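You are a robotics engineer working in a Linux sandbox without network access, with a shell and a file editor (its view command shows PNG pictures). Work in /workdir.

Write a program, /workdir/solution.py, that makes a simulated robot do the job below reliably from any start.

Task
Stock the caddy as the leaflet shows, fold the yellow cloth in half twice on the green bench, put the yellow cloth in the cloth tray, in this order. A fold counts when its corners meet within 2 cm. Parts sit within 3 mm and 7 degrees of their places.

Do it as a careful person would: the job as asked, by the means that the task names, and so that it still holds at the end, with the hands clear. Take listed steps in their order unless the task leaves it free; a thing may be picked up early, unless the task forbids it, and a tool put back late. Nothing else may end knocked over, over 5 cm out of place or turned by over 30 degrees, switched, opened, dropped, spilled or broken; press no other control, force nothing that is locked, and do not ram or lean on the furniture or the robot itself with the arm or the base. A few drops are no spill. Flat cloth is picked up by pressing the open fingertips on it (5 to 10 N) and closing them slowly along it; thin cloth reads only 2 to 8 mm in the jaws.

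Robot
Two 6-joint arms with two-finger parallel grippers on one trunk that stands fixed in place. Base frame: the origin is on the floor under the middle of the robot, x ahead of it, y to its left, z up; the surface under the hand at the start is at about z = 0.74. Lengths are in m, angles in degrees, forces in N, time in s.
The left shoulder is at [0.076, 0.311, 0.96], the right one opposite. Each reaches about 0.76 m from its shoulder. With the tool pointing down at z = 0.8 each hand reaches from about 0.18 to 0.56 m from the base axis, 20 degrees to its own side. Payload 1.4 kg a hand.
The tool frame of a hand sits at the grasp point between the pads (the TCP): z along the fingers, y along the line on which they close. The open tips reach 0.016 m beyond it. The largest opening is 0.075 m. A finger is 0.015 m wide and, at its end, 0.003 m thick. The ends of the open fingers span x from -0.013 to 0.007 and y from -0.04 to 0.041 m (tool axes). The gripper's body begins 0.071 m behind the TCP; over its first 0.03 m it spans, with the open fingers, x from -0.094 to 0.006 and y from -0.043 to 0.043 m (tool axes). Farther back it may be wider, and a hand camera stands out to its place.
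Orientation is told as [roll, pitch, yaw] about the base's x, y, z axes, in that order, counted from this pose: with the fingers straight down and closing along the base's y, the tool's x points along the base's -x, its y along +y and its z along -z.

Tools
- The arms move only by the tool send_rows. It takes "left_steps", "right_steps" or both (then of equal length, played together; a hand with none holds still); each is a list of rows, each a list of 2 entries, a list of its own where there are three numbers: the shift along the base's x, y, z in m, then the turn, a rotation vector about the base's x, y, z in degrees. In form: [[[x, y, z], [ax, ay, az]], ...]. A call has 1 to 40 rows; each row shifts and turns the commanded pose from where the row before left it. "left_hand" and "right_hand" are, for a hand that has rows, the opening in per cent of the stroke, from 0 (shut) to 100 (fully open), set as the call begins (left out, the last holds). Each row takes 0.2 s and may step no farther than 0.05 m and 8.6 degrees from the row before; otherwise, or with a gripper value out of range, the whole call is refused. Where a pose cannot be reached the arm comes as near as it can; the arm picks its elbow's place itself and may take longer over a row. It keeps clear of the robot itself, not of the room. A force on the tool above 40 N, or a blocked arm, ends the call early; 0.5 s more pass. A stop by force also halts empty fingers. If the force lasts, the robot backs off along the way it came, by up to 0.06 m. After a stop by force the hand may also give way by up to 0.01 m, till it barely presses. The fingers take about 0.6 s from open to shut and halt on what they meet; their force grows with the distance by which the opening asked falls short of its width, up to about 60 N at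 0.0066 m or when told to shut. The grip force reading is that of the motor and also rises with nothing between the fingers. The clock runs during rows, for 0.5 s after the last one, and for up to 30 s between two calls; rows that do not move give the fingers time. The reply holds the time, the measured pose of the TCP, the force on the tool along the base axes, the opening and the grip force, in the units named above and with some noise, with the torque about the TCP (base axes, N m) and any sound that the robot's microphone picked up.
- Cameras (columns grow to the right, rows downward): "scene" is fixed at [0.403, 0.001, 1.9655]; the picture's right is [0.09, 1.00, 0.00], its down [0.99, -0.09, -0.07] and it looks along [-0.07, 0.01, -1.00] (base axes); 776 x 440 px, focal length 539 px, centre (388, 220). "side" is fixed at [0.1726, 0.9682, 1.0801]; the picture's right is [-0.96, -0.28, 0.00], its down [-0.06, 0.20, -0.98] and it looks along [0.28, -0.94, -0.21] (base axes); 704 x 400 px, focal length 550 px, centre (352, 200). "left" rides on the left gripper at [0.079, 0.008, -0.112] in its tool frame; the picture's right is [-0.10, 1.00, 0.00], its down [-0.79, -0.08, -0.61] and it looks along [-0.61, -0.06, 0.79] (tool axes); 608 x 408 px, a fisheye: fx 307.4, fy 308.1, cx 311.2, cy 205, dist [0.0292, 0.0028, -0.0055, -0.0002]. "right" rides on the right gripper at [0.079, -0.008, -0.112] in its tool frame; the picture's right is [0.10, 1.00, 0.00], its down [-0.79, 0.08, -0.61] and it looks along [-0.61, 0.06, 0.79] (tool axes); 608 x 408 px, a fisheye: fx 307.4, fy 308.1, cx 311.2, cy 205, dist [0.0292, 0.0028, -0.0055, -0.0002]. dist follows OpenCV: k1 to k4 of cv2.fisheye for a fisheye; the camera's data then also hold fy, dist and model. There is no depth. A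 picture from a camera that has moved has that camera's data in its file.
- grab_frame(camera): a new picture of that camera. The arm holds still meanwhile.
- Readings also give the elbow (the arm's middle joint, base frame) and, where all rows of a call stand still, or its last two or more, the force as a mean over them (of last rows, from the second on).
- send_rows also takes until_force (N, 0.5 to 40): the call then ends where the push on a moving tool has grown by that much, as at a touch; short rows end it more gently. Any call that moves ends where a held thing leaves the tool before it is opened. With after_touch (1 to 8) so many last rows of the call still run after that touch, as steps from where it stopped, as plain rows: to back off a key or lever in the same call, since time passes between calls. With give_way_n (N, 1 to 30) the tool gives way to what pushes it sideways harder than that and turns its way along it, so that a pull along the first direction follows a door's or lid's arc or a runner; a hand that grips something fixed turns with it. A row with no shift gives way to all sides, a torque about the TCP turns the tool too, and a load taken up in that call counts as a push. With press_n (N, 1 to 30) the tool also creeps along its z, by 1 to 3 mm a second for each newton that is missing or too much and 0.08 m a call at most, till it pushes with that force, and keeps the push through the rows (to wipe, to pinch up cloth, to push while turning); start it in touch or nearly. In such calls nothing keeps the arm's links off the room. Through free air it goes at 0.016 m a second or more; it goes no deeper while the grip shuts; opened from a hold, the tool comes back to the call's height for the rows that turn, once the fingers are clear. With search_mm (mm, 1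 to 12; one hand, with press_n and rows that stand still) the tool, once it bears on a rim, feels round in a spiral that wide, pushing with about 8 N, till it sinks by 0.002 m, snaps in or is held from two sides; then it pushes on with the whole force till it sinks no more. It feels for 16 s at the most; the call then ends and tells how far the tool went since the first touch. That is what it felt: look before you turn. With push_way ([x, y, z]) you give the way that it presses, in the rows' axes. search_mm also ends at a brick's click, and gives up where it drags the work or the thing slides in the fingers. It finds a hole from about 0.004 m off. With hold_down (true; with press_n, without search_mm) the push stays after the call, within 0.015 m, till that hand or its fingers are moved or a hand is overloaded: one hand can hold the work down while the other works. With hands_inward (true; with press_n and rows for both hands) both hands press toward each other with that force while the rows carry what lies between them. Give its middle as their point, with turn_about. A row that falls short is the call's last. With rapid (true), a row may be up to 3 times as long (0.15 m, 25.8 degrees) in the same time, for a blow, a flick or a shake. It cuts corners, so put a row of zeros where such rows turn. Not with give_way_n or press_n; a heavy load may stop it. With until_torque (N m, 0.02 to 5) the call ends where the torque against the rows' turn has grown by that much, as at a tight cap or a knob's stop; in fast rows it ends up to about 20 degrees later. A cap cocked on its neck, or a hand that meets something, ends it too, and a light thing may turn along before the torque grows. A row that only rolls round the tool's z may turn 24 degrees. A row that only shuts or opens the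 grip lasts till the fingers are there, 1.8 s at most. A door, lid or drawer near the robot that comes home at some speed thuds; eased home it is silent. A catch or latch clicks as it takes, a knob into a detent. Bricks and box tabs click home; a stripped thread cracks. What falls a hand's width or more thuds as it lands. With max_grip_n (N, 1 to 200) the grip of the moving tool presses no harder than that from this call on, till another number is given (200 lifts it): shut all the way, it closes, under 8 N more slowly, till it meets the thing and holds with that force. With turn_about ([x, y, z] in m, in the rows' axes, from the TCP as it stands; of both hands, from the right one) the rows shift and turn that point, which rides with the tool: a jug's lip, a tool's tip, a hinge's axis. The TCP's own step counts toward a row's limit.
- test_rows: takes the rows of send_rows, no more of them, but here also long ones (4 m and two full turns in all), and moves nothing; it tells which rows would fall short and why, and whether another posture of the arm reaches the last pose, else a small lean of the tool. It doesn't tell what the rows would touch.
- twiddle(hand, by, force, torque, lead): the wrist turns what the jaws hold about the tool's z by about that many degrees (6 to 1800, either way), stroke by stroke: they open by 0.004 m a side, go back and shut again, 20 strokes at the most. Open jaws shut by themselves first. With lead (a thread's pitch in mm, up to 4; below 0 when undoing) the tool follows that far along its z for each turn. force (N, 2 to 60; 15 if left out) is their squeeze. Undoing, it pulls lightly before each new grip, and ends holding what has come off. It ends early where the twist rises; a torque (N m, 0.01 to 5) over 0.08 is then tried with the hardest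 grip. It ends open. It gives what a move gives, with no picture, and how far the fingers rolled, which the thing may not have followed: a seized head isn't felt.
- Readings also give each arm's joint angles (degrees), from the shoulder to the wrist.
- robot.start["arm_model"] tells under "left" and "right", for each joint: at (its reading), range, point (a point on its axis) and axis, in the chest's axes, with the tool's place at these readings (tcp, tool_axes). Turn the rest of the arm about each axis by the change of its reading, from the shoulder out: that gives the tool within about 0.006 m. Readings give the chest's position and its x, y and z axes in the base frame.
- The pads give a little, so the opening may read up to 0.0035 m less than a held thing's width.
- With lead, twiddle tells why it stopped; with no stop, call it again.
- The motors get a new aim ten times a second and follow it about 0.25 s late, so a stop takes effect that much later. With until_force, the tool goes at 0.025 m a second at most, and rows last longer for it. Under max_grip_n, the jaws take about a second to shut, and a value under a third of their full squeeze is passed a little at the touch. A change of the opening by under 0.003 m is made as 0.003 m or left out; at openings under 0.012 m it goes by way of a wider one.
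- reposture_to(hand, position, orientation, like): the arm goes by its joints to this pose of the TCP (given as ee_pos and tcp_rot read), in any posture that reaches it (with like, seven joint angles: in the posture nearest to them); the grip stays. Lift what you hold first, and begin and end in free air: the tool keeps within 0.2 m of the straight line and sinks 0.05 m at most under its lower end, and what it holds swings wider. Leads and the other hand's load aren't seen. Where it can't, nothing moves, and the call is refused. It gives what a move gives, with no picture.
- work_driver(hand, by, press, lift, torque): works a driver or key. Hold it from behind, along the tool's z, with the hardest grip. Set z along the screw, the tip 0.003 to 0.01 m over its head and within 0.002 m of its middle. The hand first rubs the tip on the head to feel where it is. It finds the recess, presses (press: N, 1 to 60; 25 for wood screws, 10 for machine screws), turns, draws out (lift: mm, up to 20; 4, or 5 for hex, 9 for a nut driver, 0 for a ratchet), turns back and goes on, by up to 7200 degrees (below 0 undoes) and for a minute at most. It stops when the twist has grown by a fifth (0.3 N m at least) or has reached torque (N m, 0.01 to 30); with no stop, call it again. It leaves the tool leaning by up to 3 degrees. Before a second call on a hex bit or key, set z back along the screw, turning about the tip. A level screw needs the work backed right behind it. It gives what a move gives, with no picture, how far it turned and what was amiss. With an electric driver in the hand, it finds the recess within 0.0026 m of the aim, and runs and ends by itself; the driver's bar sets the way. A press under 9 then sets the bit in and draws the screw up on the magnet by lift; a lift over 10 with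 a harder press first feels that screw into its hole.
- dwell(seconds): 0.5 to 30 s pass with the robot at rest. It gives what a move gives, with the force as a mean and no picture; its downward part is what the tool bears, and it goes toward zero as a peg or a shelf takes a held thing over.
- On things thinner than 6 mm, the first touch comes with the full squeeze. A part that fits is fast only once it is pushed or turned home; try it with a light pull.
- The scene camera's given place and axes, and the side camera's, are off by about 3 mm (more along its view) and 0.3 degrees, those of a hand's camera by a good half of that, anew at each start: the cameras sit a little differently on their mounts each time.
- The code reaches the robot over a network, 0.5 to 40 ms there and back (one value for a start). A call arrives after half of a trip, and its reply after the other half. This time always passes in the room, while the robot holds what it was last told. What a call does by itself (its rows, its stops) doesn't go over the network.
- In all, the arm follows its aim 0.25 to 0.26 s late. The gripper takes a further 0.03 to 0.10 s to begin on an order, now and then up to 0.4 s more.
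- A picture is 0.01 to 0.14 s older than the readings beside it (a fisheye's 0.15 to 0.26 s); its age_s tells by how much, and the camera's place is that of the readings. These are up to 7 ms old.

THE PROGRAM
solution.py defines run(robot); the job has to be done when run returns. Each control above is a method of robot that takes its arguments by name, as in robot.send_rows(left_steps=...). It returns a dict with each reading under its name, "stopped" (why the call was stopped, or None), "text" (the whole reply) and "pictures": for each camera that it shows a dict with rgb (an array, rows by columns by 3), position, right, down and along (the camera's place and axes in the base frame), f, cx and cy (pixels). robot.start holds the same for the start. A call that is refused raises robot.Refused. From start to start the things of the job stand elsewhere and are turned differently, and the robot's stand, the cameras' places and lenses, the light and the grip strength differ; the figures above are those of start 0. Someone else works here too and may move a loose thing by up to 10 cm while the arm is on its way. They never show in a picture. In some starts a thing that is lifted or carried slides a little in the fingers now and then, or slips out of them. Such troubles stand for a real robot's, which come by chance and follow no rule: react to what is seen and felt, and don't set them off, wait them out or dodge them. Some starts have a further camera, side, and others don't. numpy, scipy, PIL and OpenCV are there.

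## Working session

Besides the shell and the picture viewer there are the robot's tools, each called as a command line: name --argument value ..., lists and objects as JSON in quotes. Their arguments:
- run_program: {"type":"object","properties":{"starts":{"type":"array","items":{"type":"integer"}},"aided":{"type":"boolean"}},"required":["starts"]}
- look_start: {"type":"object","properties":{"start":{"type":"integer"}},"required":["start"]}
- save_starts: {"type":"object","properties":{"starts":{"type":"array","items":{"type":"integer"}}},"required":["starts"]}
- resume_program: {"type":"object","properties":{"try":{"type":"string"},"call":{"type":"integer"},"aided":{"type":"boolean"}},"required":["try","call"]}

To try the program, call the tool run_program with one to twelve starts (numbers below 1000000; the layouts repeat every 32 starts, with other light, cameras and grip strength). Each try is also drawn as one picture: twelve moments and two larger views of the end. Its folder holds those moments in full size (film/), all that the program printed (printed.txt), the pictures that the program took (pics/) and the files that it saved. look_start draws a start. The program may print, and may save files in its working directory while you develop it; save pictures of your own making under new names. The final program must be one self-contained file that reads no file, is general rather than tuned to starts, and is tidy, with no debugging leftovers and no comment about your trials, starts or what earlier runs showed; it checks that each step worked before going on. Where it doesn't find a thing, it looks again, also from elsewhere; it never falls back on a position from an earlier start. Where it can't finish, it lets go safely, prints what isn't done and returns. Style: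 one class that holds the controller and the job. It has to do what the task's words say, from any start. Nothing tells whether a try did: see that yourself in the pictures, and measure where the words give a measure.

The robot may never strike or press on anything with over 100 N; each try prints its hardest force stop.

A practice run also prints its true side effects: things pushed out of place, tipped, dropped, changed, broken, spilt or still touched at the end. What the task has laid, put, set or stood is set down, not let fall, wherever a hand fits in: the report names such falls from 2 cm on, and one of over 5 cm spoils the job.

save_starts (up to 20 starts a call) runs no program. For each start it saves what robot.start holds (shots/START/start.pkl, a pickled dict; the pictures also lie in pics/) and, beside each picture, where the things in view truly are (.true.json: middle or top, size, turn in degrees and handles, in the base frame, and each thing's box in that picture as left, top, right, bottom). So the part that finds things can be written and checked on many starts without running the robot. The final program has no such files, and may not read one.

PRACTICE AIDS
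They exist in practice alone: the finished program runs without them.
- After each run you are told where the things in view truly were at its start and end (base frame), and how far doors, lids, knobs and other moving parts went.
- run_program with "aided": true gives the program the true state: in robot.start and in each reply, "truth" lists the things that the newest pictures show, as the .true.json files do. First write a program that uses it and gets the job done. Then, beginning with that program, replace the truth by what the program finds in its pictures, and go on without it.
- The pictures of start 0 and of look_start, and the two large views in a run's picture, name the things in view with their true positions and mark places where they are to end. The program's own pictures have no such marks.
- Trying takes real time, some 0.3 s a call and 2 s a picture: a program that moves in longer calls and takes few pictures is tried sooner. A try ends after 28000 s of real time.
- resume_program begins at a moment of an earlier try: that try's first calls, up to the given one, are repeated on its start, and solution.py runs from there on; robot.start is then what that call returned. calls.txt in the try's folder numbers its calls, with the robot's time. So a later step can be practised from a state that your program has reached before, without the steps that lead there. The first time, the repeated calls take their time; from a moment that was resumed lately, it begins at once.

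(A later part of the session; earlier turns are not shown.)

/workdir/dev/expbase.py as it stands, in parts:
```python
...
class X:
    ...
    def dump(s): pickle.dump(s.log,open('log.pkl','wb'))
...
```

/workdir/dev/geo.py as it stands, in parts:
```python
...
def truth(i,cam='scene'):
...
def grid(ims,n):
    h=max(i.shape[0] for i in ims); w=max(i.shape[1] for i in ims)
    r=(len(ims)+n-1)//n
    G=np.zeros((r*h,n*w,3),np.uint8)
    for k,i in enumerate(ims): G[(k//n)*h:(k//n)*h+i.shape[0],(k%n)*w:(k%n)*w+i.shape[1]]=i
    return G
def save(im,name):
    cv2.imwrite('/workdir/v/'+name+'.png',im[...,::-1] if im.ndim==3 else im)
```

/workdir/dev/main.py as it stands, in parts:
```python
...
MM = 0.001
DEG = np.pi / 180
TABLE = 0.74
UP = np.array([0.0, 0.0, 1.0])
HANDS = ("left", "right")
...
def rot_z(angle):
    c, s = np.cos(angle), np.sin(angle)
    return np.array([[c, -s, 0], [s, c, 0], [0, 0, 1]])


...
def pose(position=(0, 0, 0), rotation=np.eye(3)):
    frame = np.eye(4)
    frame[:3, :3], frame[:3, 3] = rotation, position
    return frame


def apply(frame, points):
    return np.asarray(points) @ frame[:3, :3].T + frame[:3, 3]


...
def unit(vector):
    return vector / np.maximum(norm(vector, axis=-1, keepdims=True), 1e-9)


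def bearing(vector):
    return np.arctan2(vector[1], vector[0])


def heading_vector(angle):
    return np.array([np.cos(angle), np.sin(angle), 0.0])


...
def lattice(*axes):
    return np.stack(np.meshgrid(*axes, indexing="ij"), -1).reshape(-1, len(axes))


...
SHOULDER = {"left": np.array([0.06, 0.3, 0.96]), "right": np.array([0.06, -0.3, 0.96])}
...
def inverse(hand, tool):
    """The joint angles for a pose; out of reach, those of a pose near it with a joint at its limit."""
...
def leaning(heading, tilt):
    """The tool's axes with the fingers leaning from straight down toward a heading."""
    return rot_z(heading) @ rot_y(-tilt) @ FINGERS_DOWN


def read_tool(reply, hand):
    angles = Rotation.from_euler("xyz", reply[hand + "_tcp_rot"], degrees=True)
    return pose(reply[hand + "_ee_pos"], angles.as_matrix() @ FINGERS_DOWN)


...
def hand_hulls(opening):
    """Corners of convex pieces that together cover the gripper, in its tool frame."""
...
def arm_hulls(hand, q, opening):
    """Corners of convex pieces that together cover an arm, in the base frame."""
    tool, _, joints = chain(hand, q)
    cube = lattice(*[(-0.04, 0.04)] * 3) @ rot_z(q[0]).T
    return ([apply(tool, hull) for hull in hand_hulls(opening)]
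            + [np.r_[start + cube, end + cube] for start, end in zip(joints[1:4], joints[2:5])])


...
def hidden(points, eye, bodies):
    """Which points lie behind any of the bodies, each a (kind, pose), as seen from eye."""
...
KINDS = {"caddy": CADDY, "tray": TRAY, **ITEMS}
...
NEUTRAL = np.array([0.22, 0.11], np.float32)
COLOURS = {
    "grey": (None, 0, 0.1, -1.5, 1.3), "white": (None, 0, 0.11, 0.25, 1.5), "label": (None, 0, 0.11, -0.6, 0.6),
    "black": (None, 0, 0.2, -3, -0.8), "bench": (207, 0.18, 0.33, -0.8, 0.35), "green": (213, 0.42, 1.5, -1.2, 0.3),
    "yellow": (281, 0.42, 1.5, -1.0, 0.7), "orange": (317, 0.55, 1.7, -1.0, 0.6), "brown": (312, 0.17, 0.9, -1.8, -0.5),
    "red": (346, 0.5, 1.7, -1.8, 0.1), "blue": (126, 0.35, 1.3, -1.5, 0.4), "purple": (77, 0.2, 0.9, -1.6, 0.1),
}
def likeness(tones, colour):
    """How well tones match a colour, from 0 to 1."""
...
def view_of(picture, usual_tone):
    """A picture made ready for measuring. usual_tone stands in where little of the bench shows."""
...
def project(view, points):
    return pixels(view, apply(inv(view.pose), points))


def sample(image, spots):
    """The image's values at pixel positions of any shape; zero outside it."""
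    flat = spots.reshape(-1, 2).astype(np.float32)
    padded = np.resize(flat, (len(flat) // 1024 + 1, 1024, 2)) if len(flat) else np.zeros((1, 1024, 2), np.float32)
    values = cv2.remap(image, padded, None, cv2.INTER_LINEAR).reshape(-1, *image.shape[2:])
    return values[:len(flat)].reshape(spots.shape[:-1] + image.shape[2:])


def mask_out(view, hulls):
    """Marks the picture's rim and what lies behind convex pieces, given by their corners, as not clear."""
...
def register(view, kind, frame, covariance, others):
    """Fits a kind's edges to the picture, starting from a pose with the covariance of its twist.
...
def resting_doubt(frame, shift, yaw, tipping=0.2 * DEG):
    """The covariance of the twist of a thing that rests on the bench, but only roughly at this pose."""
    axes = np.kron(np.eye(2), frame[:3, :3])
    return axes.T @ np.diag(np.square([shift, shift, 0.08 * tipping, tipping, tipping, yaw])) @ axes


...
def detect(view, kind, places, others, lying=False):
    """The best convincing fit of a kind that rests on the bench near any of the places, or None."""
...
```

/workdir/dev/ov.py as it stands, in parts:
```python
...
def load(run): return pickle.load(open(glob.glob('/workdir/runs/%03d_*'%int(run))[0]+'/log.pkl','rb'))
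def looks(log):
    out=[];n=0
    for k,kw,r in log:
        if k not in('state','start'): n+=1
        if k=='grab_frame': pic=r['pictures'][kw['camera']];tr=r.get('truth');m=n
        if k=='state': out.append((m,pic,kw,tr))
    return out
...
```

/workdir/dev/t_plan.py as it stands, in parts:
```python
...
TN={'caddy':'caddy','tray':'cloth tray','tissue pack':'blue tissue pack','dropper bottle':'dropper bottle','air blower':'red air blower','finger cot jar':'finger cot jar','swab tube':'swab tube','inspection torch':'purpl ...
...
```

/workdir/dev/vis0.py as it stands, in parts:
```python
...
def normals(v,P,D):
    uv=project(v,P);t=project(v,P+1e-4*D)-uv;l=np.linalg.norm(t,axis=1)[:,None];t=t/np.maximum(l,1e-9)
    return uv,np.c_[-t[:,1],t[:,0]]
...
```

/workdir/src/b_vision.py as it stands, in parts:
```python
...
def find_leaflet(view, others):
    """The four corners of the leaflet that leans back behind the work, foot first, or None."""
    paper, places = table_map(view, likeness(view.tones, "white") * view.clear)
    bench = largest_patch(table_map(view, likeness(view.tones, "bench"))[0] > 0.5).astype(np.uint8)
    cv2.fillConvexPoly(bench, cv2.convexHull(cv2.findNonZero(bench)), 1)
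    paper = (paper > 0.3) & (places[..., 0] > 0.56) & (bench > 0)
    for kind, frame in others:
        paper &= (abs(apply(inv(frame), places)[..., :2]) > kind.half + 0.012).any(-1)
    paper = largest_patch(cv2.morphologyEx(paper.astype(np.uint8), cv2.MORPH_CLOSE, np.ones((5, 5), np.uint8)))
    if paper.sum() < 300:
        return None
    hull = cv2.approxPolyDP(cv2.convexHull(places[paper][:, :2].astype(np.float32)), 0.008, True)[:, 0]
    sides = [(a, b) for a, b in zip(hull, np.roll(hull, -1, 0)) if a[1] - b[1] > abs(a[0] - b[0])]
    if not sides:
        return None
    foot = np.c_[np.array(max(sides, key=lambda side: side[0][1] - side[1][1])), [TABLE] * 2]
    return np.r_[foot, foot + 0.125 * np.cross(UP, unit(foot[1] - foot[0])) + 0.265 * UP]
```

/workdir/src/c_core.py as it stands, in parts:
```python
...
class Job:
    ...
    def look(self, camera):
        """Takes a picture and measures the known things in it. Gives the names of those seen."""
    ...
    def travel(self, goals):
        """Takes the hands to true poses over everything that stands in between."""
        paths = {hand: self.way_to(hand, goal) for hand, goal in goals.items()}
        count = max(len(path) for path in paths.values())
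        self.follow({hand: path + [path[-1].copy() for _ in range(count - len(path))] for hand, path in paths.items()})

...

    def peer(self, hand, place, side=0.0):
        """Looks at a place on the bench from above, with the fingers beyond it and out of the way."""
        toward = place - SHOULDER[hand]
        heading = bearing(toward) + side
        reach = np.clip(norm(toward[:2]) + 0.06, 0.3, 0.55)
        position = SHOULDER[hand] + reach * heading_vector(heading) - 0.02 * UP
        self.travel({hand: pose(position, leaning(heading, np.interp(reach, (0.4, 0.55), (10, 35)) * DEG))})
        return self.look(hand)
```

```bash
cd /workdir/src; cat d_caddy.py; cat dev/dbg.py; cat dev/x1.py
```

```text
    # ---- finding the things

    def look_from_above(self):
        """Parks the arms and brings all that the scene camera shows up to date."""
        self.park(*HANDS)
        seen = self.look("scene")
        for name in KINDS:
            if name in self.things and name not in seen and self.things[name].parent is None:
                self.find(name, self.frame(name)[:3, 3]) or self.find(name)
            elif name not in self.things:
                self.find(name)
            if name == "tray" and self.leaflet is None:
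                self.leaflet = find_leaflet(self.view, self.bodies())
                mask_out(self.view, [] if self.leaflet is None else [self.leaflet])

    def search_for(self, name):
        """Finds a thing that is not where it was: from above, then with a hand from several sides."""
        hand = "right" if name == "tray" else "left"
        last = self.frame(name)[:3, 3] if name in self.things else None
        if name in ITEMS:
            self.things.pop(name, None)
        self.look_from_above()
        if name in self.view.seen:
            return
        places = [] if last is None else [(last, 0.0), (last, 0.35), (last, -0.35)]
        places += [(SHOULDER[hand] + reach * heading_vector(angle * DEG), 0.0)
                   for reach in (0.3, 0.5) for angle in (30, 0, -30)]
        for place, side in places:
            if name in self.peer(hand, place, side) or self.find(name) or name in ITEMS and self.find(name, lying=True):
                return
        raise RuntimeError(f"the {name} is nowhere to be seen")

    def confirm(self, hand, name):
        """Looks with a hand. True if the thing is where it was thought, False if it was found close by."""
        if name in self.look(hand):
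            return True
        if self.find(name, self.frame(name)[:3, 3]):
            return False
        self.search_for(name)
        return False

    # ---- choosing how to hold an item

    def socket(self, name):
        return self.frame("caddy") @ pose(np.r_[ITEMS[name].socket, FLOOR] * MM)

    @staticmethod
    def width(name, grasp):
        """An item's width between the fingers, which grasp it at this pose in its own frame."""
        kind = ITEMS[name]
        return 2 * (kind.half.max() if kind.round else abs(grasp[:2, 1]) @ kind.half)

    def strain(self, tool, opening, obstacles):
        """How awkward a pose of the left hand is; infinite if it is out of reach or too tight."""
        q = inverse("left", tool)
        margin = min(joint_margin(q), joint_margin(inverse("left", shifted(tool, 0.04 * UP))))
        if margin < 4 * DEG or body_margin("left", tool) < 0:
            return np.inf
        near = obstacles[norm(obstacles - tool[:3, 3], axis=1) < 0.2]
        room = hand_distance(apply(inv(tool), near), opening).min(initial=1)
        if room < 3 * MM:
            return np.inf
        eye = apply(tool, HAND_CAMERA)
        sight = np.linspace(eye, tool[:3, 3] - 0.03 * UP, 12)[:-2]
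        blocked = norm(near[:, None] - sight, axis=2).min(initial=1) < 12 * MM
        return (10 * MM / room) ** 2 + (8 * DEG / margin) ** 2 + blocked + norm(q[4:]) ** 2 / 2

    def best_placing(self, name, seat, grasp, obstacles):
        """The least strain with which a grasp sets an item on a seat, and the seat turned for that."""
        turns = np.arange(0, 360, 10 if ITEMS[name].round else 180) * DEG
        seats = [seat @ pose(rotation=rot_z(angle)) for angle in turns]
        strains = [self.strain(there @ grasp, self.width(name, grasp) + 8 * MM, obstacles) for there in seats]
        return min(strains), turns[np.argmin(strains)]

    def grasps(self, name):
        """Groups of grasps in an item's frame; those of a group hold it alike but for its symmetry."""
        kind = ITEMS[name]
        for hold, tilt in itertools.product(kind.holds, np.array([0, 10, 20, 28, 35, 42, 48, 54]) * DEG):
            for headings in [np.arange(0, 360, 10)] if kind.round else [(0, 180), (90, 270)]:
                group = [pose(hold * MM * UP, leaning(heading * DEG, tilt)) for heading in headings]
                if hand_distance(apply(inv(group[0]), kind.points), STROKE).min() > 2 * MM:
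                    yield group, ((tilt - 12 * DEG) / (35 * DEG)) ** 2

    def plan(self, name, start, seat):
        """The least strain with which an item goes from start to seat in one grasp, and that grasp."""
        at_start, at_seat = self.obstacles(name), self.obstacles(name, "caddy")
        best = Bag(strain=np.inf, grasp=None)
        for group, strain in self.grasps(name):
            if strain < best.strain:
                strain += self.best_placing(name, seat, group[0], at_seat)[0]
            if strain < best.strain:
                opening = self.width(name, group[0]) + 16 * MM
                strains = [strain + self.strain(start @ grasp, opening, at_start) for grasp in group]
                if min(strains) < best.strain:
                    best = Bag(strain=min(strains), grasp=group[np.argmin(strains)])
        return best

    # ---- stocking the caddy

    def held(self, name):
        """The left tool's pose in the frame of an item."""
        return inv(self.frame(name)) @ self.frame("left")

    def pick(self, name, grasp):
        """Takes an item off the bench. False if it has moved meanwhile, so that the grasp must be chosen anew."""
        def goal(height):
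            return shifted(self.frame(name) @ grasp, height * UP)

        width, planned = self.width(name, grasp), goal(0)
        self.grip({"left": width + 16 * MM})
        self.travel({"left": goal(0.075)})
        for height in (0.04, 0.0):
            if not self.confirm("left", name) or norm(goal(0)[:3, 3] - planned[:3, 3]) > 0.012:
                return False
            self.move({"left": goal(height)}, pace=0.015)
        for _ in range(3):
            if name not in self.look("left"):
                raise RuntimeError(f"the {name} is not between the fingers")
            if norm(goal(0)[:3, 3] - self.frame("left")[:3, 3]) < 3.5 * MM:
                break
            self.move({"left": goal(0)})
        self.grip({"left": 0}, force=GRIP_FORCE, rows=5)
        if abs(self.arms["left"].gap - width) > 6 * MM:
            raise RuntimeError(f"the fingers did not close on the {name}")
        self.attach(name, "left")
        closing = self.held(name)[:3, 1]
        self.things[name].local[1, 3] -= apply(inv(self.held(name)), self.held(name)[2, 3] * UP)[1]
        self.loosen(name, np.diag(np.square([0.5 * MM] * 3 + [1.5 * DEG] * 2 + [2 * DEG * (not ITEMS[name].round)]))
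                    + np.outer(*[np.r_[closing * 2 * MM, 0, 0, 0]] * 2))
        self.look("left")
        self.move({"left": shifted(self.frame("left"), 0.03 * UP)}, pace=0.015)
        self.check_hold(name)
        return True

    def check_hold(self, name):
        """Looks with the left hand and makes sure that it still holds the item."""
        if self.arms["left"].gap < ITEMS[name].half.min() or name not in self.look("left") and name not in self.look("left"):
            raise RuntimeError(f"the {name} has slipped")cat: dev/dbg.py: No such file or directory
cat: dev/x1.py: No such file or directory
```

```bash
cd /workdir/dev; ls; cat dbg.py; echo ------; cat x1.py; echo ------; cat ov.py; echo -----; cat t_det.py; echo ----; cat t_plan.py
```

```text
V0.pkl
V1.pkl
akin.py
an7.pkl
an7.py
an7b.py
armfit.py
armfit2.py
ba.py
col.py
dbg.py
e1.py
e2.py
e3.py
expbase.py
geo.py
kin.py
main.py
models0.py
mont.py
ov.py
show.py
t1.py
t_det.py
t_map.py
t_plan.py
vis0.py
x1.py


import pickle,time,traceback
np.set_printoptions(precision=1,suppress=True,linewidth=220)
TN={'caddy':'caddy','tray':'cloth tray','tissue pack':'blue tissue pack','dropper bottle':'dropper bottle','air blower':'red air blower','finger cot jar':'finger cot jar','swab tube':'swab tube','inspection torch':'purple inspection torch'}
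class Tap:
    def __init__(s,robot): s.r=robot;s.start=robot.start;s.Refused=robot.Refused;s.log=[('start',{},robot.start)];s.truth={};s.time=0;s.n=0
    def __getattr__(s,k):
        def f(**kw):
            r=getattr(s.r,k)(**kw);s.log.append((k,kw,r));s.time=r.get('time',s.time);s.n+=1
            for t in r.get('truth') or []:
                if t['name']!='cloth tray' or 'top' in t: s.truth[t['name']]=t
            if k!='test_rows':
                ex=[l for l in r['text'].split('\n') if k!='grab_frame' and (not l.startswith(('left_','right_','chest','time')))]
                if ex or r['stopped']: print('    TEXT',k,r['stopped'],ex)
            return r
        return f
class Dbg(Job):
    def say(s,*a): print('[%d %.0f]'%(s.robot.n,s.robot.time),*a)
    def measure(s,camera,name,extra=None):
        f=Job.measure(s,camera,name,extra)
        if f is not None: s.notes.append('%s%s %.2f/%.2f/%.1f'%(name[:3],'' if name in s.view.seen else '!',f.edges,f.colours,f.surprise))
        return f
    notes=[]
    def look(s,camera):
        s.notes=[];t=time.time();r=Job.look(s,camera);s.say('look',camera,'%.1fs'%(time.time()-t),'; '.join(s.notes))
        s.robot.log.append(('state',dict(camera=camera,eye=s.eye(camera),frames={n:s.frame(n) for n in [*HANDS,*s.things]},seen=r,leaflet=s.leaflet,gap={h:s.arms[h].gap for h in HANDS},parents={n:t.parent for n,t in s.things.items()}),None));return r
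    def find(s,name,near=None,lying=False):
        s.notes=[];r=Job.find(s,name,near,lying);s.say('find',name,near is not None,lying,r,s.frame(name)[:3,3]*1000 if r else '',s.notes);return r
    def follow(s,paths,**kw):
        Job.follow(s,paths,**kw)
        if VERBOSE: s.say('  move',*['%s %s err %s'%(h,s.frame(h)[:3,3]*1000,(s.frame(h)[:3,3]-forward(h,p[-1])[:3,3])*1000) for h,p in paths.items()])
    def terr(s,n):
        t=s.robot.truth.get(TN[n])
        if t is None: return None
        return (apply(s.frame(n),KINDS[n].height/2*UP)-t.get('centre',t.get('top')))*1000
VERBOSE=False
def run(robot):
    tap=Tap(robot);j=Dbg(tap)
    try: experiment(j)
    except Exception: traceback.print_exc(file=__import__('sys').stdout)
    finally: pickle.dump(tap.log,open('log.pkl','wb'))
------
VERBOSE=True
def experiment(j):
    for h in HANDS: j.take_aim(h)
    j.look_from_above();print(j.leaflet)
    for side in (.3,-.3): j.peer('left',j.frame('caddy')[:3,3],side)
    for n in KINDS:
        if n not in j.things: j.search_for(n)
        print(n,j.terr(n))
    D=(RIM-FLOOR)*MM
    for step in LEAFLET_STEPS:
        for n in sorted(step,key=lambda n:-norm((j.socket(n)[:3,3]-SHOULDER['left'])[:2])):
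            while True:
                p=j.plan(n,j.frame(n),j.socket(n));j.say('=====',n,p.strain,np.arccos(-p.grasp[2,2])/DEG)
                if j.pick(n,p.grasp): break
            j.say('held',difference(p.grasp,j.held(n))/np.array([MM]*3+[DEG]*3),'gap',j.arms['left'].gap,j.terr(n))
            _,a=j.best_placing(n,j.socket(n),j.held(n),j.obstacles(n,'caddy'))
            seat=lambda:j.socket(n)@pose(rotation=rot_z(a))
            goal=lambda z:shifted(seat(),z*UP)@j.held(n)
            def rep(tag):
                e=j.frame(n)[:3,3]-seat()[:3,3];az=bearing(seat()[:3,3]-SHOULDER['left']);e=rot_z(-az)@e
                j.say(tag,'rad/tan/z',e*1000-[0,0,23],'rot',rot_z(-az)@turn_vector(j.frame(n)[:3,:3]@seat()[:3,:3].T)/DEG,'F',j.arms['left'].force,'true err item-caddy',j.terr(n)-j.terr('caddy'),'held',difference(p.grasp,j.held(n))/np.array([MM]*3+[DEG]*3));return e
            j.travel({'left':goal(D+.03)})
            while not j.confirm('left','caddy'): j.travel({'left':goal(D+.03)})
            rep('hover')
            for k in range(6):
                j.move({'left':goal(D+.004)},pace=.012);j.look('left');rep('above')
                j.move({'left':goal(D-.009)},pace=.006);j.look('left');e=rep('down')
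                if e[2]<D-.004: break
                j.move({'left':goal(D+.012)},pace=.012)
            j.move({'left':goal(-.002)},pace=.008);j.look('left');rep('floor')
            j.grip({'left':j.width(n,p.grasp)+8*MM},rows=3)
            j.enter(n,'caddy',seat(),resting_doubt(seat(),.7*MM,.01*DEG))
            j.move({'left':shifted(j.frame('left'),.06*UP)},pace=.015);j.look('left')
    j.look_from_above()
------
from main import *;import geo,sys,glob,pickle
def load(run): return pickle.load(open(glob.glob('/workdir/runs/%03d_*'%int(run))[0]+'/log.pkl','rb'))
def looks(log):
    out=[];n=0
    for k,kw,r in log:
        if k not in('state','start'): n+=1
        if k=='grab_frame': pic=r['pictures'][kw['camera']];tr=r.get('truth');m=n
        if k=='state': out.append((m,pic,kw,tr))
    return out
def draw(pic,st,k=1,dots=True,crop=None):
    v=view_of(pic,np.array([-.2,-.18,4.6],np.float32));v.pose=st['eye'];c=st['camera']
    if c in HANDS:
        own=hand_hulls(st['gap'][c]);mask_out(v,[apply(st['frames'][c],h) for h in own[:1]+own[3:]]+([] if st['leaflet'] is None else [st['leaflet']]))
    im=cv2.resize((255*(pic['rgb']/255.)**.8).astype(np.uint8),None,fx=k,fy=k,interpolation=cv2.INTER_CUBIC)
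    if dots:
        m=cv2.resize(v.clear,None,fx=k,fy=k,interpolation=cv2.INTER_NEAREST);im[cv2.morphologyEx(m,cv2.MORPH_GRADIENT,np.ones((2,2)))>0]=(255,0,255)
        B={n:(KINDS[n],f) for n,f in st['frames'].items() if n in KINDS}
        for n,(kd,f) in B.items():
            for u in visible_edges(v,kd,f,[b for m,b in B.items() if m!=n])[1]: cv2.circle(im,tuple(np.round((u+.5)*k-.5).astype(int)),0 if k<2 else 1,(0,255,255) if n in st['seen'] else (255,80,80),-1)
    if crop: im=im[int(crop[1]*k):int(crop[3]*k),int(crop[0]*k):int(crop[2]*k)]
    return im
if __name__=='__main__':
    L={m:(p,st) for m,p,st,tr in looks(load(sys.argv[1]))};ims=[];o=eval('dict(%s)'%(sys.argv[3] if len(sys.argv)>3 else ''));cols=o.pop('cols',2)
    for m in eval(sys.argv[2]):
        if m not in L: continue
        im=np.ascontiguousarray(draw(*L[m],**o));cv2.putText(im,str(m),(3,14),0,.5,(255,255,255),1);ims.append(im)
    g=geo.grid(ims,cols)
    if g.shape[1]>1300: g=cv2.resize(g,None,fx=1300/g.shape[1],fy=1300/g.shape[1],interpolation=cv2.INTER_AREA)
    geo.save(g,'a')
-----
from main import *;import main,geo,time,sys
np.set_printoptions(precision=1,suppress=True,linewidth=220)
TN={'caddy':'caddy','tray':'cloth tray','tissue pack':'blue tissue pack','dropper bottle':'dropper bottle','air blower':'red air blower','finger cot jar':'finger cot jar','swab tube':'swab tube','inspection torch':'purple inspection torch'}
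cam=sys.argv[1]
for i in eval(sys.argv[2]):
    s=geo.load(i);tr=geo.truth(i);t=time.time();v=view_of(s['pictures'][cam],np.array([-.2,-.18,4.5]))
    mask_out(v,[apply(read_tool(s,cam),h) for k,h in enumerate(hand_hulls(.075)) if k not in(1,2)] if cam!='scene' else [p for h in HANDS for p in arm_hulls(h,inverse(h,read_tool(s,h)),.075)])
    others=[];out=''
    for n,k in KINDS.items():
        st=(8 if n in('caddy','tray') else 5)*MM
        pl=lattice(np.arange(.2,.78,st),np.arange(-.7,0,st) if n=='tray' else np.arange(-.1,.68,st))
        f=detect(v,k,pl,others);T=tr[TN[n]];c=T.get('centre',T.get('top'))
        if f is None: out+=' | %s %s'%(n[:3],('-' if sample(v.clear,project(v,np.array([c])))[0] else ' ')*18);continue
        others.append((k,f.pose));e=norm(f.pose[:2,3]-c[:2])/MM
        ye=0 if k.round else wrap(bearing(f.pose[:,0])-T['yaw']*DEG,{'caddy':360,'tray':90}.get(n,180)*DEG)/DEG
        out+=' | %s %3d%s%4d %.2f %.2f'%(n[:3],e,'!' if e>(20 if cam=='scene' else 40) or abs(ye)>10 else ' ',ye,f.edges,f.colours)
    print('%2d %.1f'%(i,time.time()-t),out,flush=True)
----
from main import *;import geo,time,sys
from types import SimpleNamespace as NS
TN={'caddy':'caddy','tray':'cloth tray','tissue pack':'blue tissue pack','dropper bottle':'dropper bottle','air blower':'red air blower','finger cot jar':'finger cot jar','swab tube':'swab tube','inspection torch':'purple inspection torch'}
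def mk(i):
    s=geo.load(i);tr=geo.truth(i);j=Job(NS(start=s))
    for n in KINDS:
        T=tr[TN[n]];c=T.get('centre',T.get('top'));j.enter(n,None,pose((c[0],c[1],TABLE),rot_z(T['yaw']*DEG)),np.eye(6)*1e-8)
    v=view_of(s['pictures']['scene'],j.tone['scene']);mask_out(v,[p for h in HANDS for p in arm_hulls(h,inverse(h,read_tool(s,h)),.075)])
    j.leaflet=find_leaflet(v,j.bodies());return j,v
if __name__=='__main__':
  for i in eval(sys.argv[1]):
    j,v=mk(i);t=time.time();out=''
    for step in LEAFLET_STEPS:
        todo=sorted(step,key=lambda n:-norm((j.socket(n)[:3,3]-SHOULDER['left'])[:2]))
        for n in todo:
            p=j.plan(n,j.frame(n),j.socket(n))
            out+=' | %s %5.1f t%2.0f'%(n[:3],p.strain,-1 if p.grasp is None else np.arccos(-p.grasp[2,2])/DEG)
            j.enter(n,'caddy',j.socket(n),np.eye(6)*1e-8)
    print('%2d %.1f'%(i,time.time()-t),out,None if j.leaflet is None else j.leaflet[:2,:2].round(2).tolist(),flush=True)
```

```bash
cd /workdir; ls runs; cat runs/009*/printed.txt; ls shots | head -50; cat start0/pics/000_scene.true.json 2>/dev/null | head -50; ls start0/pics
```

```text
003_start0
004_start0
005_start0
006_start0
007_start0
008_start0
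009_start0
    TEXT send_rows None ["left joints allow a turn about the tool's z of: [120.0, -120.0]", "right joints allow a turn about the tool's z of: [120.0, -120.0]"]
[3 9]   move left [108.6 565.4 999.8] err [ 1.7 -0.4 -0.2] right [ 105.2 -565.8  999.3] err [-1.7  0.1 -0.7]
[4 9] look scene 1.3s 
[4 9] find caddy False False True [503.5 238.6 740. ] ['cad 0.84/1.00/0.6']
[4 9] find tray False False True [ 418.5 -427.5  740. ] ['tra 0.73/1.00/0.8']
[4 9] find tissue pack False False True [315.9 269.  740. ] ['tis 0.91/0.98/0.7']
[4 9] find dropper bottle False False True [334.8 368.8 740. ] ['dro 0.83/0.38/1.0']
[4 9] find air blower False False True [329.2 192.1 740. ] ['air 0.90/1.00/1.2']
[4 9] find finger cot jar False False True [378.5  83.6 740. ] ['fin 0.93/0.75/1.3']
[4 9] find swab tube False False True [265.2 196.9 740. ] ['swa 0.77/0.57/0.6']
[4 9] find inspection torch False False True [302.3 126.2 740. ] ['ins 0.91/1.00/0.6']
[[ 0.7  0.3  0.7]
 [ 0.6 -0.1  0.7]
 [ 0.8  0.3  1. ]
 [ 0.7 -0.1  1. ]]
    TEXT send_rows None ["left joints allow a turn about the tool's z of: [120.0, -120.0]"]
[5 17]   move left [562.2 383.6 939.2] err [ 1.4 -0.2 -0.8]
[6 17] look left 2.0s 
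    TEXT send_rows None ["left joints allow a turn about the tool's z of: [120.0, -120.0]"]
[7 21]   move left [521.   86.8 938.4] err [ 0.3  0.4 -1.6]
[8 21] look left 1.6s tra 0.68/0.73/0.9
caddy [-4.4  2.3 -0.3]
tray [-3.9  2.   7. ]
tissue pack [-4.1  2.1 -0. ]
dropper bottle [-4.1  2.7  0.5]
air blower [-4.2  2.7  0.5]
finger cot jar [-4.   2.5  0. ]
swab tube [-5.2  1.9 -0. ]
inspection torch [-2.9  3.4 -0. ]
[8 21] ===== air blower 0.4036496259395205 10.000000000000012
    TEXT send_rows None ["left joints allow a turn about the tool's z of: [120.0, -120.0]"]
    TEXT send_rows None ["left joints allow a turn about the tool's z of: [110.0, -130.0]"]
[10 25]   move left [329.5 190.4 870. ] err [ 0.6 -1.3  1. ]
[11 25] look left 1.6s cad 0.73/0.81/2.5; tra 0.73/0.66/2.0; tis 0.94/1.00/1.8; dro 0.92/0.48/0.6; air 0.93/0.93/1.2; fin 0.83/0.46/0.6; swa 0.80/0.54/0.7; ins 0.85/0.74/2.3
    TEXT send_rows None ["left joints allow a turn about the tool's z of: [110.0, -130.0]"]
[12 27]   move left [329.3 190.6 834.8] err [0.2 0.5 0.8]
[13 27] look left 2.9s cad 0.75/0.79/1.4; tra 0.78/0.56/1.7; tis 0.94/1.00/1.3; dro 0.82/0.51/1.0; air 0.94/0.94/0.6; swa 0.73/0.74/0.2; ins 0.88/0.77/0.9
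    TEXT send_rows None ["left joints allow a turn about the tool's z of: [110.0, -130.0]"]
[14 29]   move left [329.7 190.4 793. ] err [ 0.4  0.6 -1. ]
[15 29] look left 1.8s cad 0.75/0.68/0.9; tra 0.77/0.40/1.4; tis 0.94/0.98/1.2; dro! 0.77/0.09/0.9; air 0.87/0.93/0.7; swa 0.72/0.66/1.0; ins 0.86/0.80/0.4
    TEXT send_rows None ["left joints allow a turn about the tool's z of: [110.0, -130.0]"]
Traceback (most recent call last):
  File "solution.py", line 1160, in run
    try: experiment(j)
         ~~~~~~~~~~^^^
  File "solution.py", line 1176, in experiment
    if j.pick(n,p.grasp): break
       ~~~~~~^^^^^^^^^^^
  File "solution.py", line 1106, in pick
    raise RuntimeError(f"the fingers did not close on the {name}")
RuntimeError: the fingers did not close on the air blower
0
1
10
11
12
13
14
15
16
17
18
19
2
20
21
22
23
24
25
26
27
28
29
3
30
31
4
5
6
7
8
9
000_left.json
000_left.png
000_right.json
000_right.png
000_scene.json
000_scene.png
000_side.json
000_side.png
```

View /workdir/start0/pics/000_scene.png

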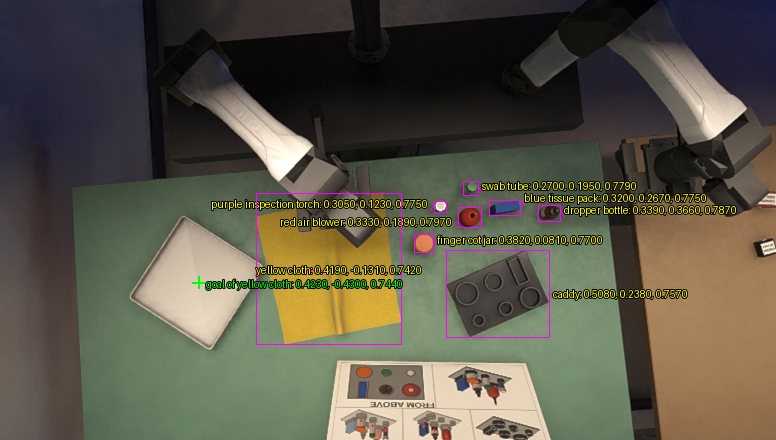

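```bash
cd /workdir/src; python - <<'E'
import re
p='c_core.py';s=open(p).read()
old=s[s.index("    def peer(self"):]
new='''    def peer(self, hand, place, side=0.0):
        """Looks at a place on the bench from above, with the fingers just beyond it and out of the way."""
        toward = place - SHOULDER[hand]
        tilt, short = (np.interp(norm(toward[:2]), (0.42, 0.62), span) for span in ((10 * DEG, 30 * DEG), (0.03, 0.12)))
        heading = bearing(toward) + side
        position = SHOULDER[hand] + np.clip(norm(toward[:2]) - short, 0.25, 0.55) * heading_vector(heading) - 0.04 * UP
        self.travel({hand: pose(position, leaning(heading, tilt))})
        return self.look(hand)
'''
s=s.replace(old,new);open(p,'w').write(s)
p='d_caddy.py';s=open(p).read()
s=s.replace('if abs(self.arms["left"].gap - width) > 6 * MM:','if not 0.7 * width - 2 * MM < self.arms["left"].gap < width + 5 * MM:');open(p,'w').write(s)
p='b_vision.py';s=open(p).read()
s=s.replace('''    sides = [(a, b) for a, b in zip(hull, np.roll(hull, -1, 0)) if a[1] - b[1] > abs(a[0] - b[0])]
    if not sides:
        return None
    foot = np.c_[np.array(max(sides, key=lambda side: side[0][1] - side[1][1])), [TABLE] * 2]
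''','''    sides = [(a, b) for a, b in zip(hull, np.roll(hull, -1, 0)) if a[1] - b[1] > max(1.7 * abs(a[0] - b[0]), 0.12)]
    if not sides:
        return None
    foot = np.c_[np.array(min(sides, key=lambda side: side[0][0] + side[1][0])), [TABLE] * 2]
''');open(p,'w').write(s)
p='../dev/dbg.py';s=open(p).read()
s=s.replace("(not l.startswith(('left_','right_','chest','time')))","(not l.startswith(('left_','right_','chest','time','left joints','right joints')))");open(p,'w').write(s)
E
./build.sh dbg.py x1.py; cd ../dev; python t_plan.py "[28,0,2]"
```

```text
28 0.6  | tis   0.7 t20 | dro   0.5 t20 | air   0.4 t20 | fin   2.0 t28 | swa   0.6 t20 | ins   0.3 t20 [[0.82, 0.27], [0.72, -0.15]]
 0 0.8  | air   0.4 t10 | dro   0.8 t20 | tis   1.0 t10 | ins   0.4 t20 | swa   0.4 t10 | fin   1.1 t10 [[0.66, 0.29], [0.62, -0.13]]
 2 0.8  | tis   inf t-1 | air   0.5 t20 | dro   0.7 t20 | fin   0.5 t20 | ins   0.4 t20 | swa   0.4 t20 [[0.63, 0.33], [0.66, -0.09]]
```

run_program --starts '[0]' --aided true

```text
start 0: the program ran to its end; ended at 54 s after 37 calls; force stops 0; side effects: none; picture: runs/010_start0/film.png
truly, at the start (base frame, m): caddy middle [0.508, 0.238, 0.757], turned 108.0 degrees; blue tissue pack middle [0.32, 0.267, 0.775], turned -176.0 degrees; red air blower middle [0.333, 0.189, 0.797], turned 102.0 degrees; dropper bottle middle [0.339, 0.366, 0.787], turned -124.0 degrees; purple inspection torch middle [0.305, 0.123, 0.775], turned 41.0 degrees; swab tube middle [0.27, 0.195, 0.779], turned -106.0 degrees; finger cot jar middle [0.382, 0.081, 0.77], turned 83.0 degrees; yellow cloth middle [0.419, -0.131, 0.742], its own corners [[0.257, 0.002, 0.741], [0.287, -0.293, 0.741], [0.579, -0.248, 0.741], [0.553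, 0.018, 0.741]], 95% lying open; green bench top [0.58, -0.1, 0.74], turned 90.0 degrees; cloth tray top [0.423, -0.43, 0.744], turned 53.0 degrees
truly, at the end (base frame, m): caddy middle [0.508, 0.238, 0.757], turned 108.0 degrees; blue tissue pack middle [0.32, 0.267, 0.775], turned -176.0 degrees; red air blower middle [0.5, 0.168, 0.808], turned 120.0 degrees; dropper bottle middle [0.339, 0.366, 0.787], turned -124.0 degrees; purple inspection torch middle [0.305, 0.123, 0.775], turned 41.0 degrees; swab tube middle [0.27, 0.195, 0.779], turned -106.0 degrees; finger cot jar middle [0.382, 0.081, 0.77], turned 83.0 degrees; yellow cloth middle [0.419, -0.131, 0.742], its own corners [[0.257, 0.002, 0.741], [0.287, -0.293, 0.741], [0.579, -0.248, 0.741], [0.553, 0.018, 0.741]], 95% lying open; green bench top [0.58, -0.1, 0.74], turned 90.0 degrees; cloth tray top [0.423, -0.43, 0.744], turned 53.0 degrees; cloth tray middle [0.423, -0.43, 0.751], turned -127.0 degrees
34] look left 1.7s cad 0.75/0.79/0.8; tra 0.78/0.52/1.5; tis 0.94/0.99/0.5; dro! 0.85/0.25/1.1; air 0.61/0.84/1.2; swa 0.69/0.71/0.5; ins 0.86/0.75/0.7
[19 34] held [ 2.2  1.6 -0.4  1.3 -1.4 -0. ] gap 0.0341 [-6.4 -2.3 -1.3]
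[20 37]   move left [492.3 168.9 855.6] err [-1.3 -0.1 -1.7]
[21 37] look left 2.0s cad 0.73/0.81/1.3; air 0.55/0.91/0.7; fin 0.81/0.95/1.0
[21 37] hover rad/tan/z [-3.3  0.9 25.8] rot [ 0.   0.9 -0.1] F [-1.5 -0.6 -0.6] true err item-caddy [ 0.5 -3.6 -1. ] held [ 2.3  1.6 -0.6  1.4 -1.8 -0. ]
[22 38]   move left [492.8 170.  831.5] err [-0.5  0.7 -0.1]
[23 38] look left 1.7s cad 0.69/0.81/0.9; air 0.63/0.93/1.3; fin 0.80/0.97/1.2
[23 38] above rad/tan/z [-1.   0.6  2.3] rot [0.3 0.  0.2] F [ 0.1 -0.4  0.8] true err item-caddy [ 0.7 -3.5 -1.5] held [ 2.   1.8 -1.2  1.5 -1.4 -0.1]
[24 40]   move left [492.5 169.4 819.6] err [-0.7 -0.2  0.4]
[25 40] look left 1.9s cad 0.70/0.80/1.1; air 0.75/0.92/1.2; fin 0.80/0.95/0.8
[25 40] down rad/tan/z [-1.  -1.2 -8.9] rot [-0.2 -0.3  0. ] F [-1.2 -0.5  0.5] true err item-caddy [-0.1 -3.7 -1.7] held [ 1.8  1.6 -0.9  1.4 -0.8 -0. ]
[26 42]   move left [492.6 168.9 804.9] err [-0.6 -0.4  2. ]
[27 42] look left 2.0s cad 0.68/0.78/0.9; air 0.71/0.93/1.6; fin 0.75/0.94/1.0
[27 42] floor rad/tan/z [  0.5   0.3 -23.5] rot [-0.1 -1.3  0.1] F [-1.1 -0.1  3.7] true err item-caddy [ 0.7 -3.6 -1.4] held [ 1.9  1.4 -0.9  1.3  0.2 -0. ]
[29 45]   move left [491.1 170.7 860.6] err [-1.5  0.7 -3.4]
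[30 45] look left 1.8s cad 0.72/0.80/0.8; tra! 0.75/0.08/0.7; air 0.84/0.96/3.3; fin 0.84/0.95/0.8
[30 45] ===== dropper bottle 0.8621073124959583 19.999999999999993
[32 51]   move left [334.1 366.2 862. ] err [ 1.5 -0.7  0. ]
[33 51] look left 2.2s cad 0.71/0.75/3.0; tis 0.89/1.00/1.8; dro 0.77/0.36/1.3; air 0.87/0.99/0.4; fin 0.85/0.78/1.5
[34 52]   move left [334.2 366.4 825.6] err [-0.6  0.  -1.4]
[35 52] look left 1.6s cad 0.70/0.80/1.8; tis 0.88/0.99/1.3; dro 0.73/0.41/0.9; fin 0.82/0.62/0.1
[36 54]   move left [334.3 365.7 784.4] err [-0.9 -0.7 -2.5]
[37 54] look left 1.5s cad 0.71/0.79/1.0; tis 0.82/0.98/1.1; dro! 0.63/0.30/0.5
Traceback (most recent call last):
  File "solution.py", line 1160, in run
    try: experiment(j)
         ~~~~~~~~~~^^^
  File "solution.py", line 1176, in experiment
    if j.pick(n,p.grasp): break
       ~~~~~~^^^^^^^^^^^
  File "solution.py", line 1100, in pick
    raise RuntimeError(f"the {name} is not between the fingers")
RuntimeError: the dropper bottle is not between the fingers
```

```bash
cd /workdir/dev; python ov.py 10 "[11,33,35,37]" "k=2,dots=False,crop=(150,60,460,330),cols=2"
```

```text
(no output)
```

View /workdir/v/a.png

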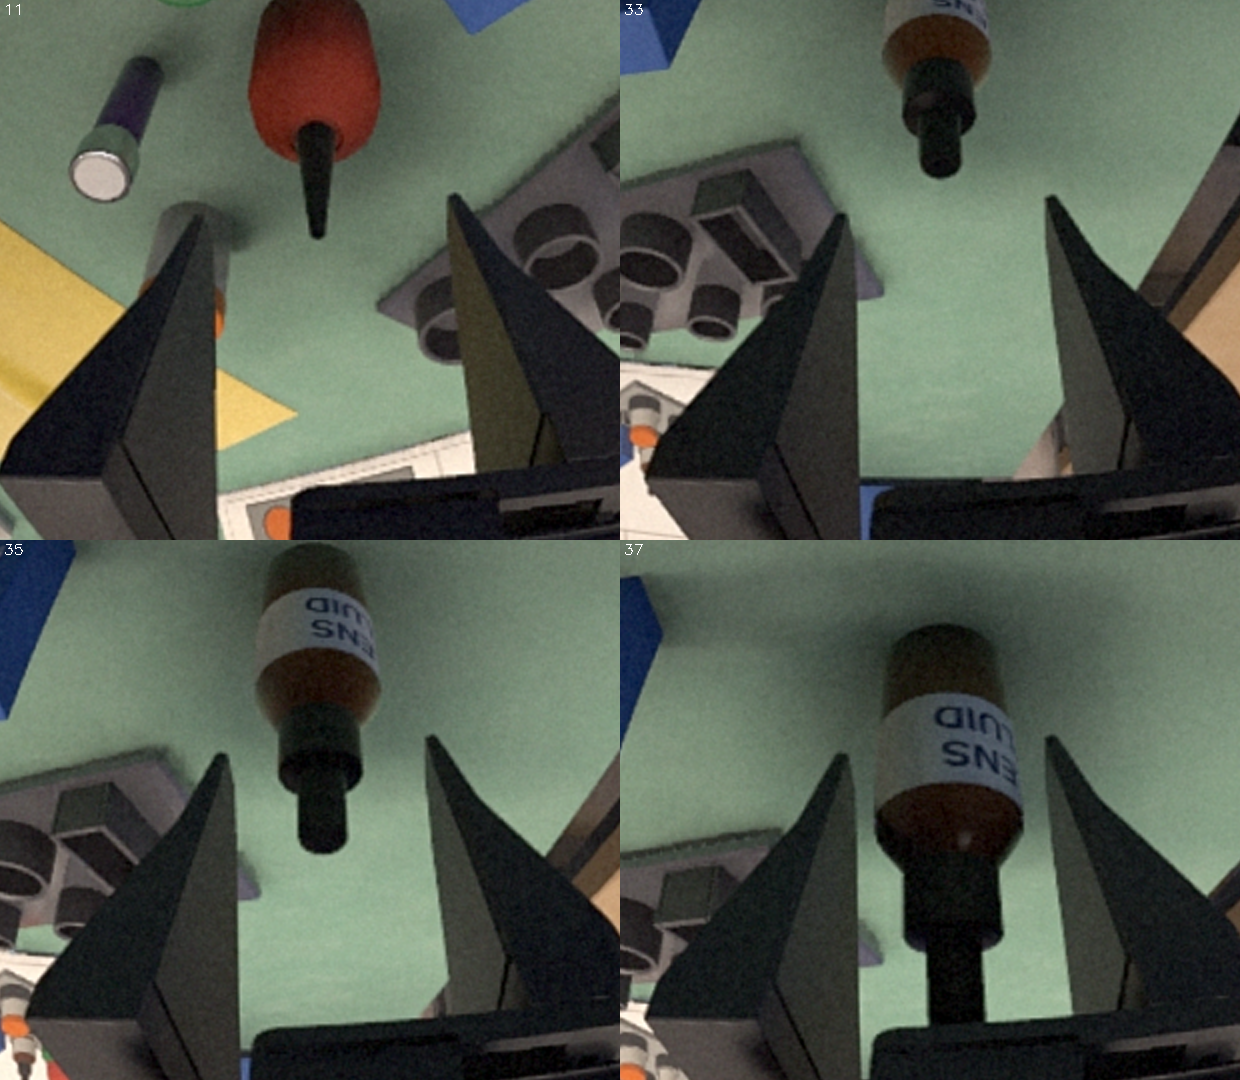

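```bash
cd /workdir/dev; cat > tones.py <<'E'
from ov import *
np.set_printoptions(precision=2,suppress=True,linewidth=220)
import collections
def collect(runs,cams=HANDS):
    D=collections.defaultdict(list)
    for run in runs:
      for m,pic,st,tr in looks(load(run)):
        c=st['camera']
        if c not in cams: continue
        v=view_of(pic,np.array([-.2,-.18,4.6],np.float32));v.pose=st['eye']
        if c in HANDS:
            own=hand_hulls(st['gap'][c]);mask_out(v,[apply(st['frames'][c],h) for h in own[:1]+own[3:]])
        B={n:(KINDS[n],f) for n,f in st['frames'].items() if n in KINDS}
        for n,(k,f) in B.items():
            P=apply(f,k.points);N=k.normals@f[:3,:3].T;u=project(v,P)
            ok=((unit(v.pose[:3,3]-P)*N).sum(1)>.3)&(sample(v.clear,u)>0)&~hidden(P,v.pose[:3,3],[b for mm,b in B.items()])
            for i,(col,band) in enumerate(k.bands):
                if (ok&band).sum()>5: D[n,i,col].append((run,m,sample(v.tones,u[ok&band])))
    return D
if __name__=='__main__':
  D=collect(eval(sys.argv[1]))
  for key in sorted(D):
    T=np.concatenate([t for _,_,t in D[key]]);T2=T.copy();T2[:,:2]-=NEUTRAL
    print(key,len(D[key]),'like %.2f'%likeness(T,key[2]).mean(),'min %.2f'%min(likeness(t,key[2]).mean() for _,_,t in D[key]),'red',np.percentile(T2[:,0],[10,50,90]),'blue',np.percentile(T2[:,1],[10,50,90]),'light',np.percentile(T2[:,2],[5,50,95]))
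E
python tones.py "[9,10]"
```

```text
('air blower', 0, 'red') 16 like 0.91 min 0.78 red [0.52 0.93 1.03] blue [-0.27 -0.17 -0.06] light [-1.43 -0.92 -0.33]
('caddy', 0, 'grey') 20 like 0.81 min 0.57 red [-0.07  0.02  0.06] blue [-0.    0.08  0.13] light [-1.48 -0.63 -0.23]
('dropper bottle', 0, 'brown') 6 like 0.70 min 0.28 red [0.07 0.34 0.47] blue [-0.41 -0.24 -0.07] light [-1.92 -1.15 -0.68]
('dropper bottle', 1, 'brown') 8 like 0.09 min 0.00 red [-0.22 -0.1   0.05] blue [-0.27 -0.18 -0.12] light [-1.32 -1.   -0.7 ]
('dropper bottle', 2, 'label') 6 like 0.55 min 0.19 red [-0.2  -0.1  -0.04] blue [-0.07 -0.    0.22] light [-0.37 -0.08  0.12]
('dropper bottle', 3, 'black') 5 like 0.76 min 0.64 red [-0.26 -0.13  0.03] blue [-0.12 -0.    0.16] light [-2.43 -1.86 -1.15]
('finger cot jar', 0, 'orange') 7 like 0.94 min 0.45 red [0.53 0.62 0.66] blue [-0.89 -0.69 -0.45] light [-0.83 -0.07  0.19]
('finger cot jar', 1, 'label') 8 like 0.92 min 0.60 red [-0.1  -0.06  0.01] blue [-0.06 -0.    0.05] light [-0.6  -0.25 -0.06]
('inspection torch', 0, 'purple') 9 like 0.68 min 0.46 red [-0.14  0.04  0.19] blue [0.08 0.38 0.56] light [-1.24 -0.99 -0.63]
('inspection torch', 1, 'white') 8 like 0.91 min 0.84 red [0.01 0.03 0.04] blue [-0.    0.01  0.03] light [0.05 0.55 0.73]
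('swab tube', 0, 'green') 8 like 0.85 min 0.72 red [-0.69 -0.49 -0.27] blue [-0.41 -0.28 -0.2 ] light [-0.97 -0.08  0.21]
('swab tube', 1, 'label') 3 like 0.43 min 0.41 red [-0.09 -0.07 -0.04] blue [0.1  0.13 0.17] light [-0.26 -0.03  0.1 ]
('tissue pack', 0, 'blue') 11 like 0.99 min 0.97 red [-0.65 -0.5  -0.31] blue [0.41 0.6  0.75] light [-1.3  -0.96 -0.16]
('tray', 0, 'white') 12 like 0.68 min 0.00 red [-0.08  0.03  0.05] blue [-0.05 -0.    0.01] light [-0.44  0.57  0.71]
```

```bash
cd /workdir/dev; cat > tones2.py <<'E'
from tones import *
from t_plan import TN
import geo,pickle
D=collect([9,10],('left','right','scene'))
for i in range(32):
    s=geo.load(i);tr=geo.truth(i)
    for cam in ('scene','left','right'):
        v=view_of(s['pictures'][cam],np.array([-.2,-.18,4.5]))
        mask_out(v,[apply(read_tool(s,cam),h) for k,h in enumerate(hand_hulls(.075)) if k not in(1,2)] if cam!='scene' else [p for h in HANDS for p in arm_hulls(h,inverse(h,read_tool(s,h)),.075)])
        B={}
        for n,k in KINDS.items():
            T=tr[TN[n]];c=T.get('centre',T.get('top'));f=pose((c[0],c[1],TABLE),rot_z(T['yaw']*DEG))
            if cam=='scene':
                fit=register(v,k,f,resting_doubt(f,4*MM,1*DEG),list(B.values()))
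            else:
                fit=detect(v,k,np.array(c[:2])+lattice(*[np.arange(-.04,.04,.005)]*2),list(B.values()))
            if fit is not None and fit.edges>.55: B[n]=(k,fit.pose)
        for n,(k,f) in B.items():
            P=apply(f,k.points);N=k.normals@f[:3,:3].T;u=project(v,P)
            ok=((unit(v.pose[:3,3]-P)*N).sum(1)>.3)&(sample(v.clear,u)>0)&~hidden(P,v.pose[:3,3],[b for mm,b in B.items()])
            for j,(col,band) in enumerate(k.bands):
                if (ok&band).sum()>5: D[n,j,col].append((cam,i,sample(v.tones,u[ok&band])))
        if cam=='scene':
            C=np.array(tr['yellow cloth']['corners']);w=np.random.dirichlet([1]*4,300)@C;u=project(v,w);ok=sample(v.clear,u)>0
            if ok.sum()>5: D['cloth',0,'yellow'].append((cam,i,sample(v.tones,u[ok])))
pickle.dump(dict(D),open('tones.pkl','wb'))
E
time python tones2.py; cat > tones3.py <<'E'
from main import *;import pickle,geo
D=pickle.load(open('tones.pkl','rb'));ims=[]
for key in sorted(D):
    im=np.full((300,300,3),255,np.uint8);S=110
    g=lattice(np.arange(300),np.arange(300));hue,*r=COLOURS[key[2]]
    t=np.c_[(g[:,1]-150)/S+NEUTRAL[0],-(g[:,0]-150)/S+NEUTRAL[1],np.full(len(g),(r[-1]+r[-2])/2)]
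    im[...,2]=im[...,1]=(255-60*likeness(t,key[2])).reshape(300,300);im[150,:]=im[:,150]=180
    cv2.circle(im,(int(150-.22*S),int(150+.11*S)),3,(0,160,0),-1)
    for cam,i,T in D[key]:
        for t in T[np.random.permutation(len(T))[:25]]:
            cv2.circle(im,(int(150+(t[0]-NEUTRAL[0])*S),int(150-(t[1]-NEUTRAL[1])*S)),0,(0,0,255) if cam=='scene' else (0,0,0),-1)
    T=np.concatenate([t for _,_,t in D[key]]);L=[likeness(t,key[2]).mean() for _,_,t in D[key]]
    cv2.putText(im,'%s %s'%(key[0],key[2]),(3,14),0,.45,(0,0,0),1);cv2.putText(im,'L %.1f %.1f %.1f  like %.2f %.2f'%(*np.percentile(T[:,2],[3,50,97]),*np.percentile(L,[5,50])),(3,292),0,.45,(0,0,0),1);ims.append(im)
geo.save(geo.grid(ims,4),'a')
E
python tones3.py
```

```text
real	1m5.390s
user	1m5.562s
sys	0m0.564s
```

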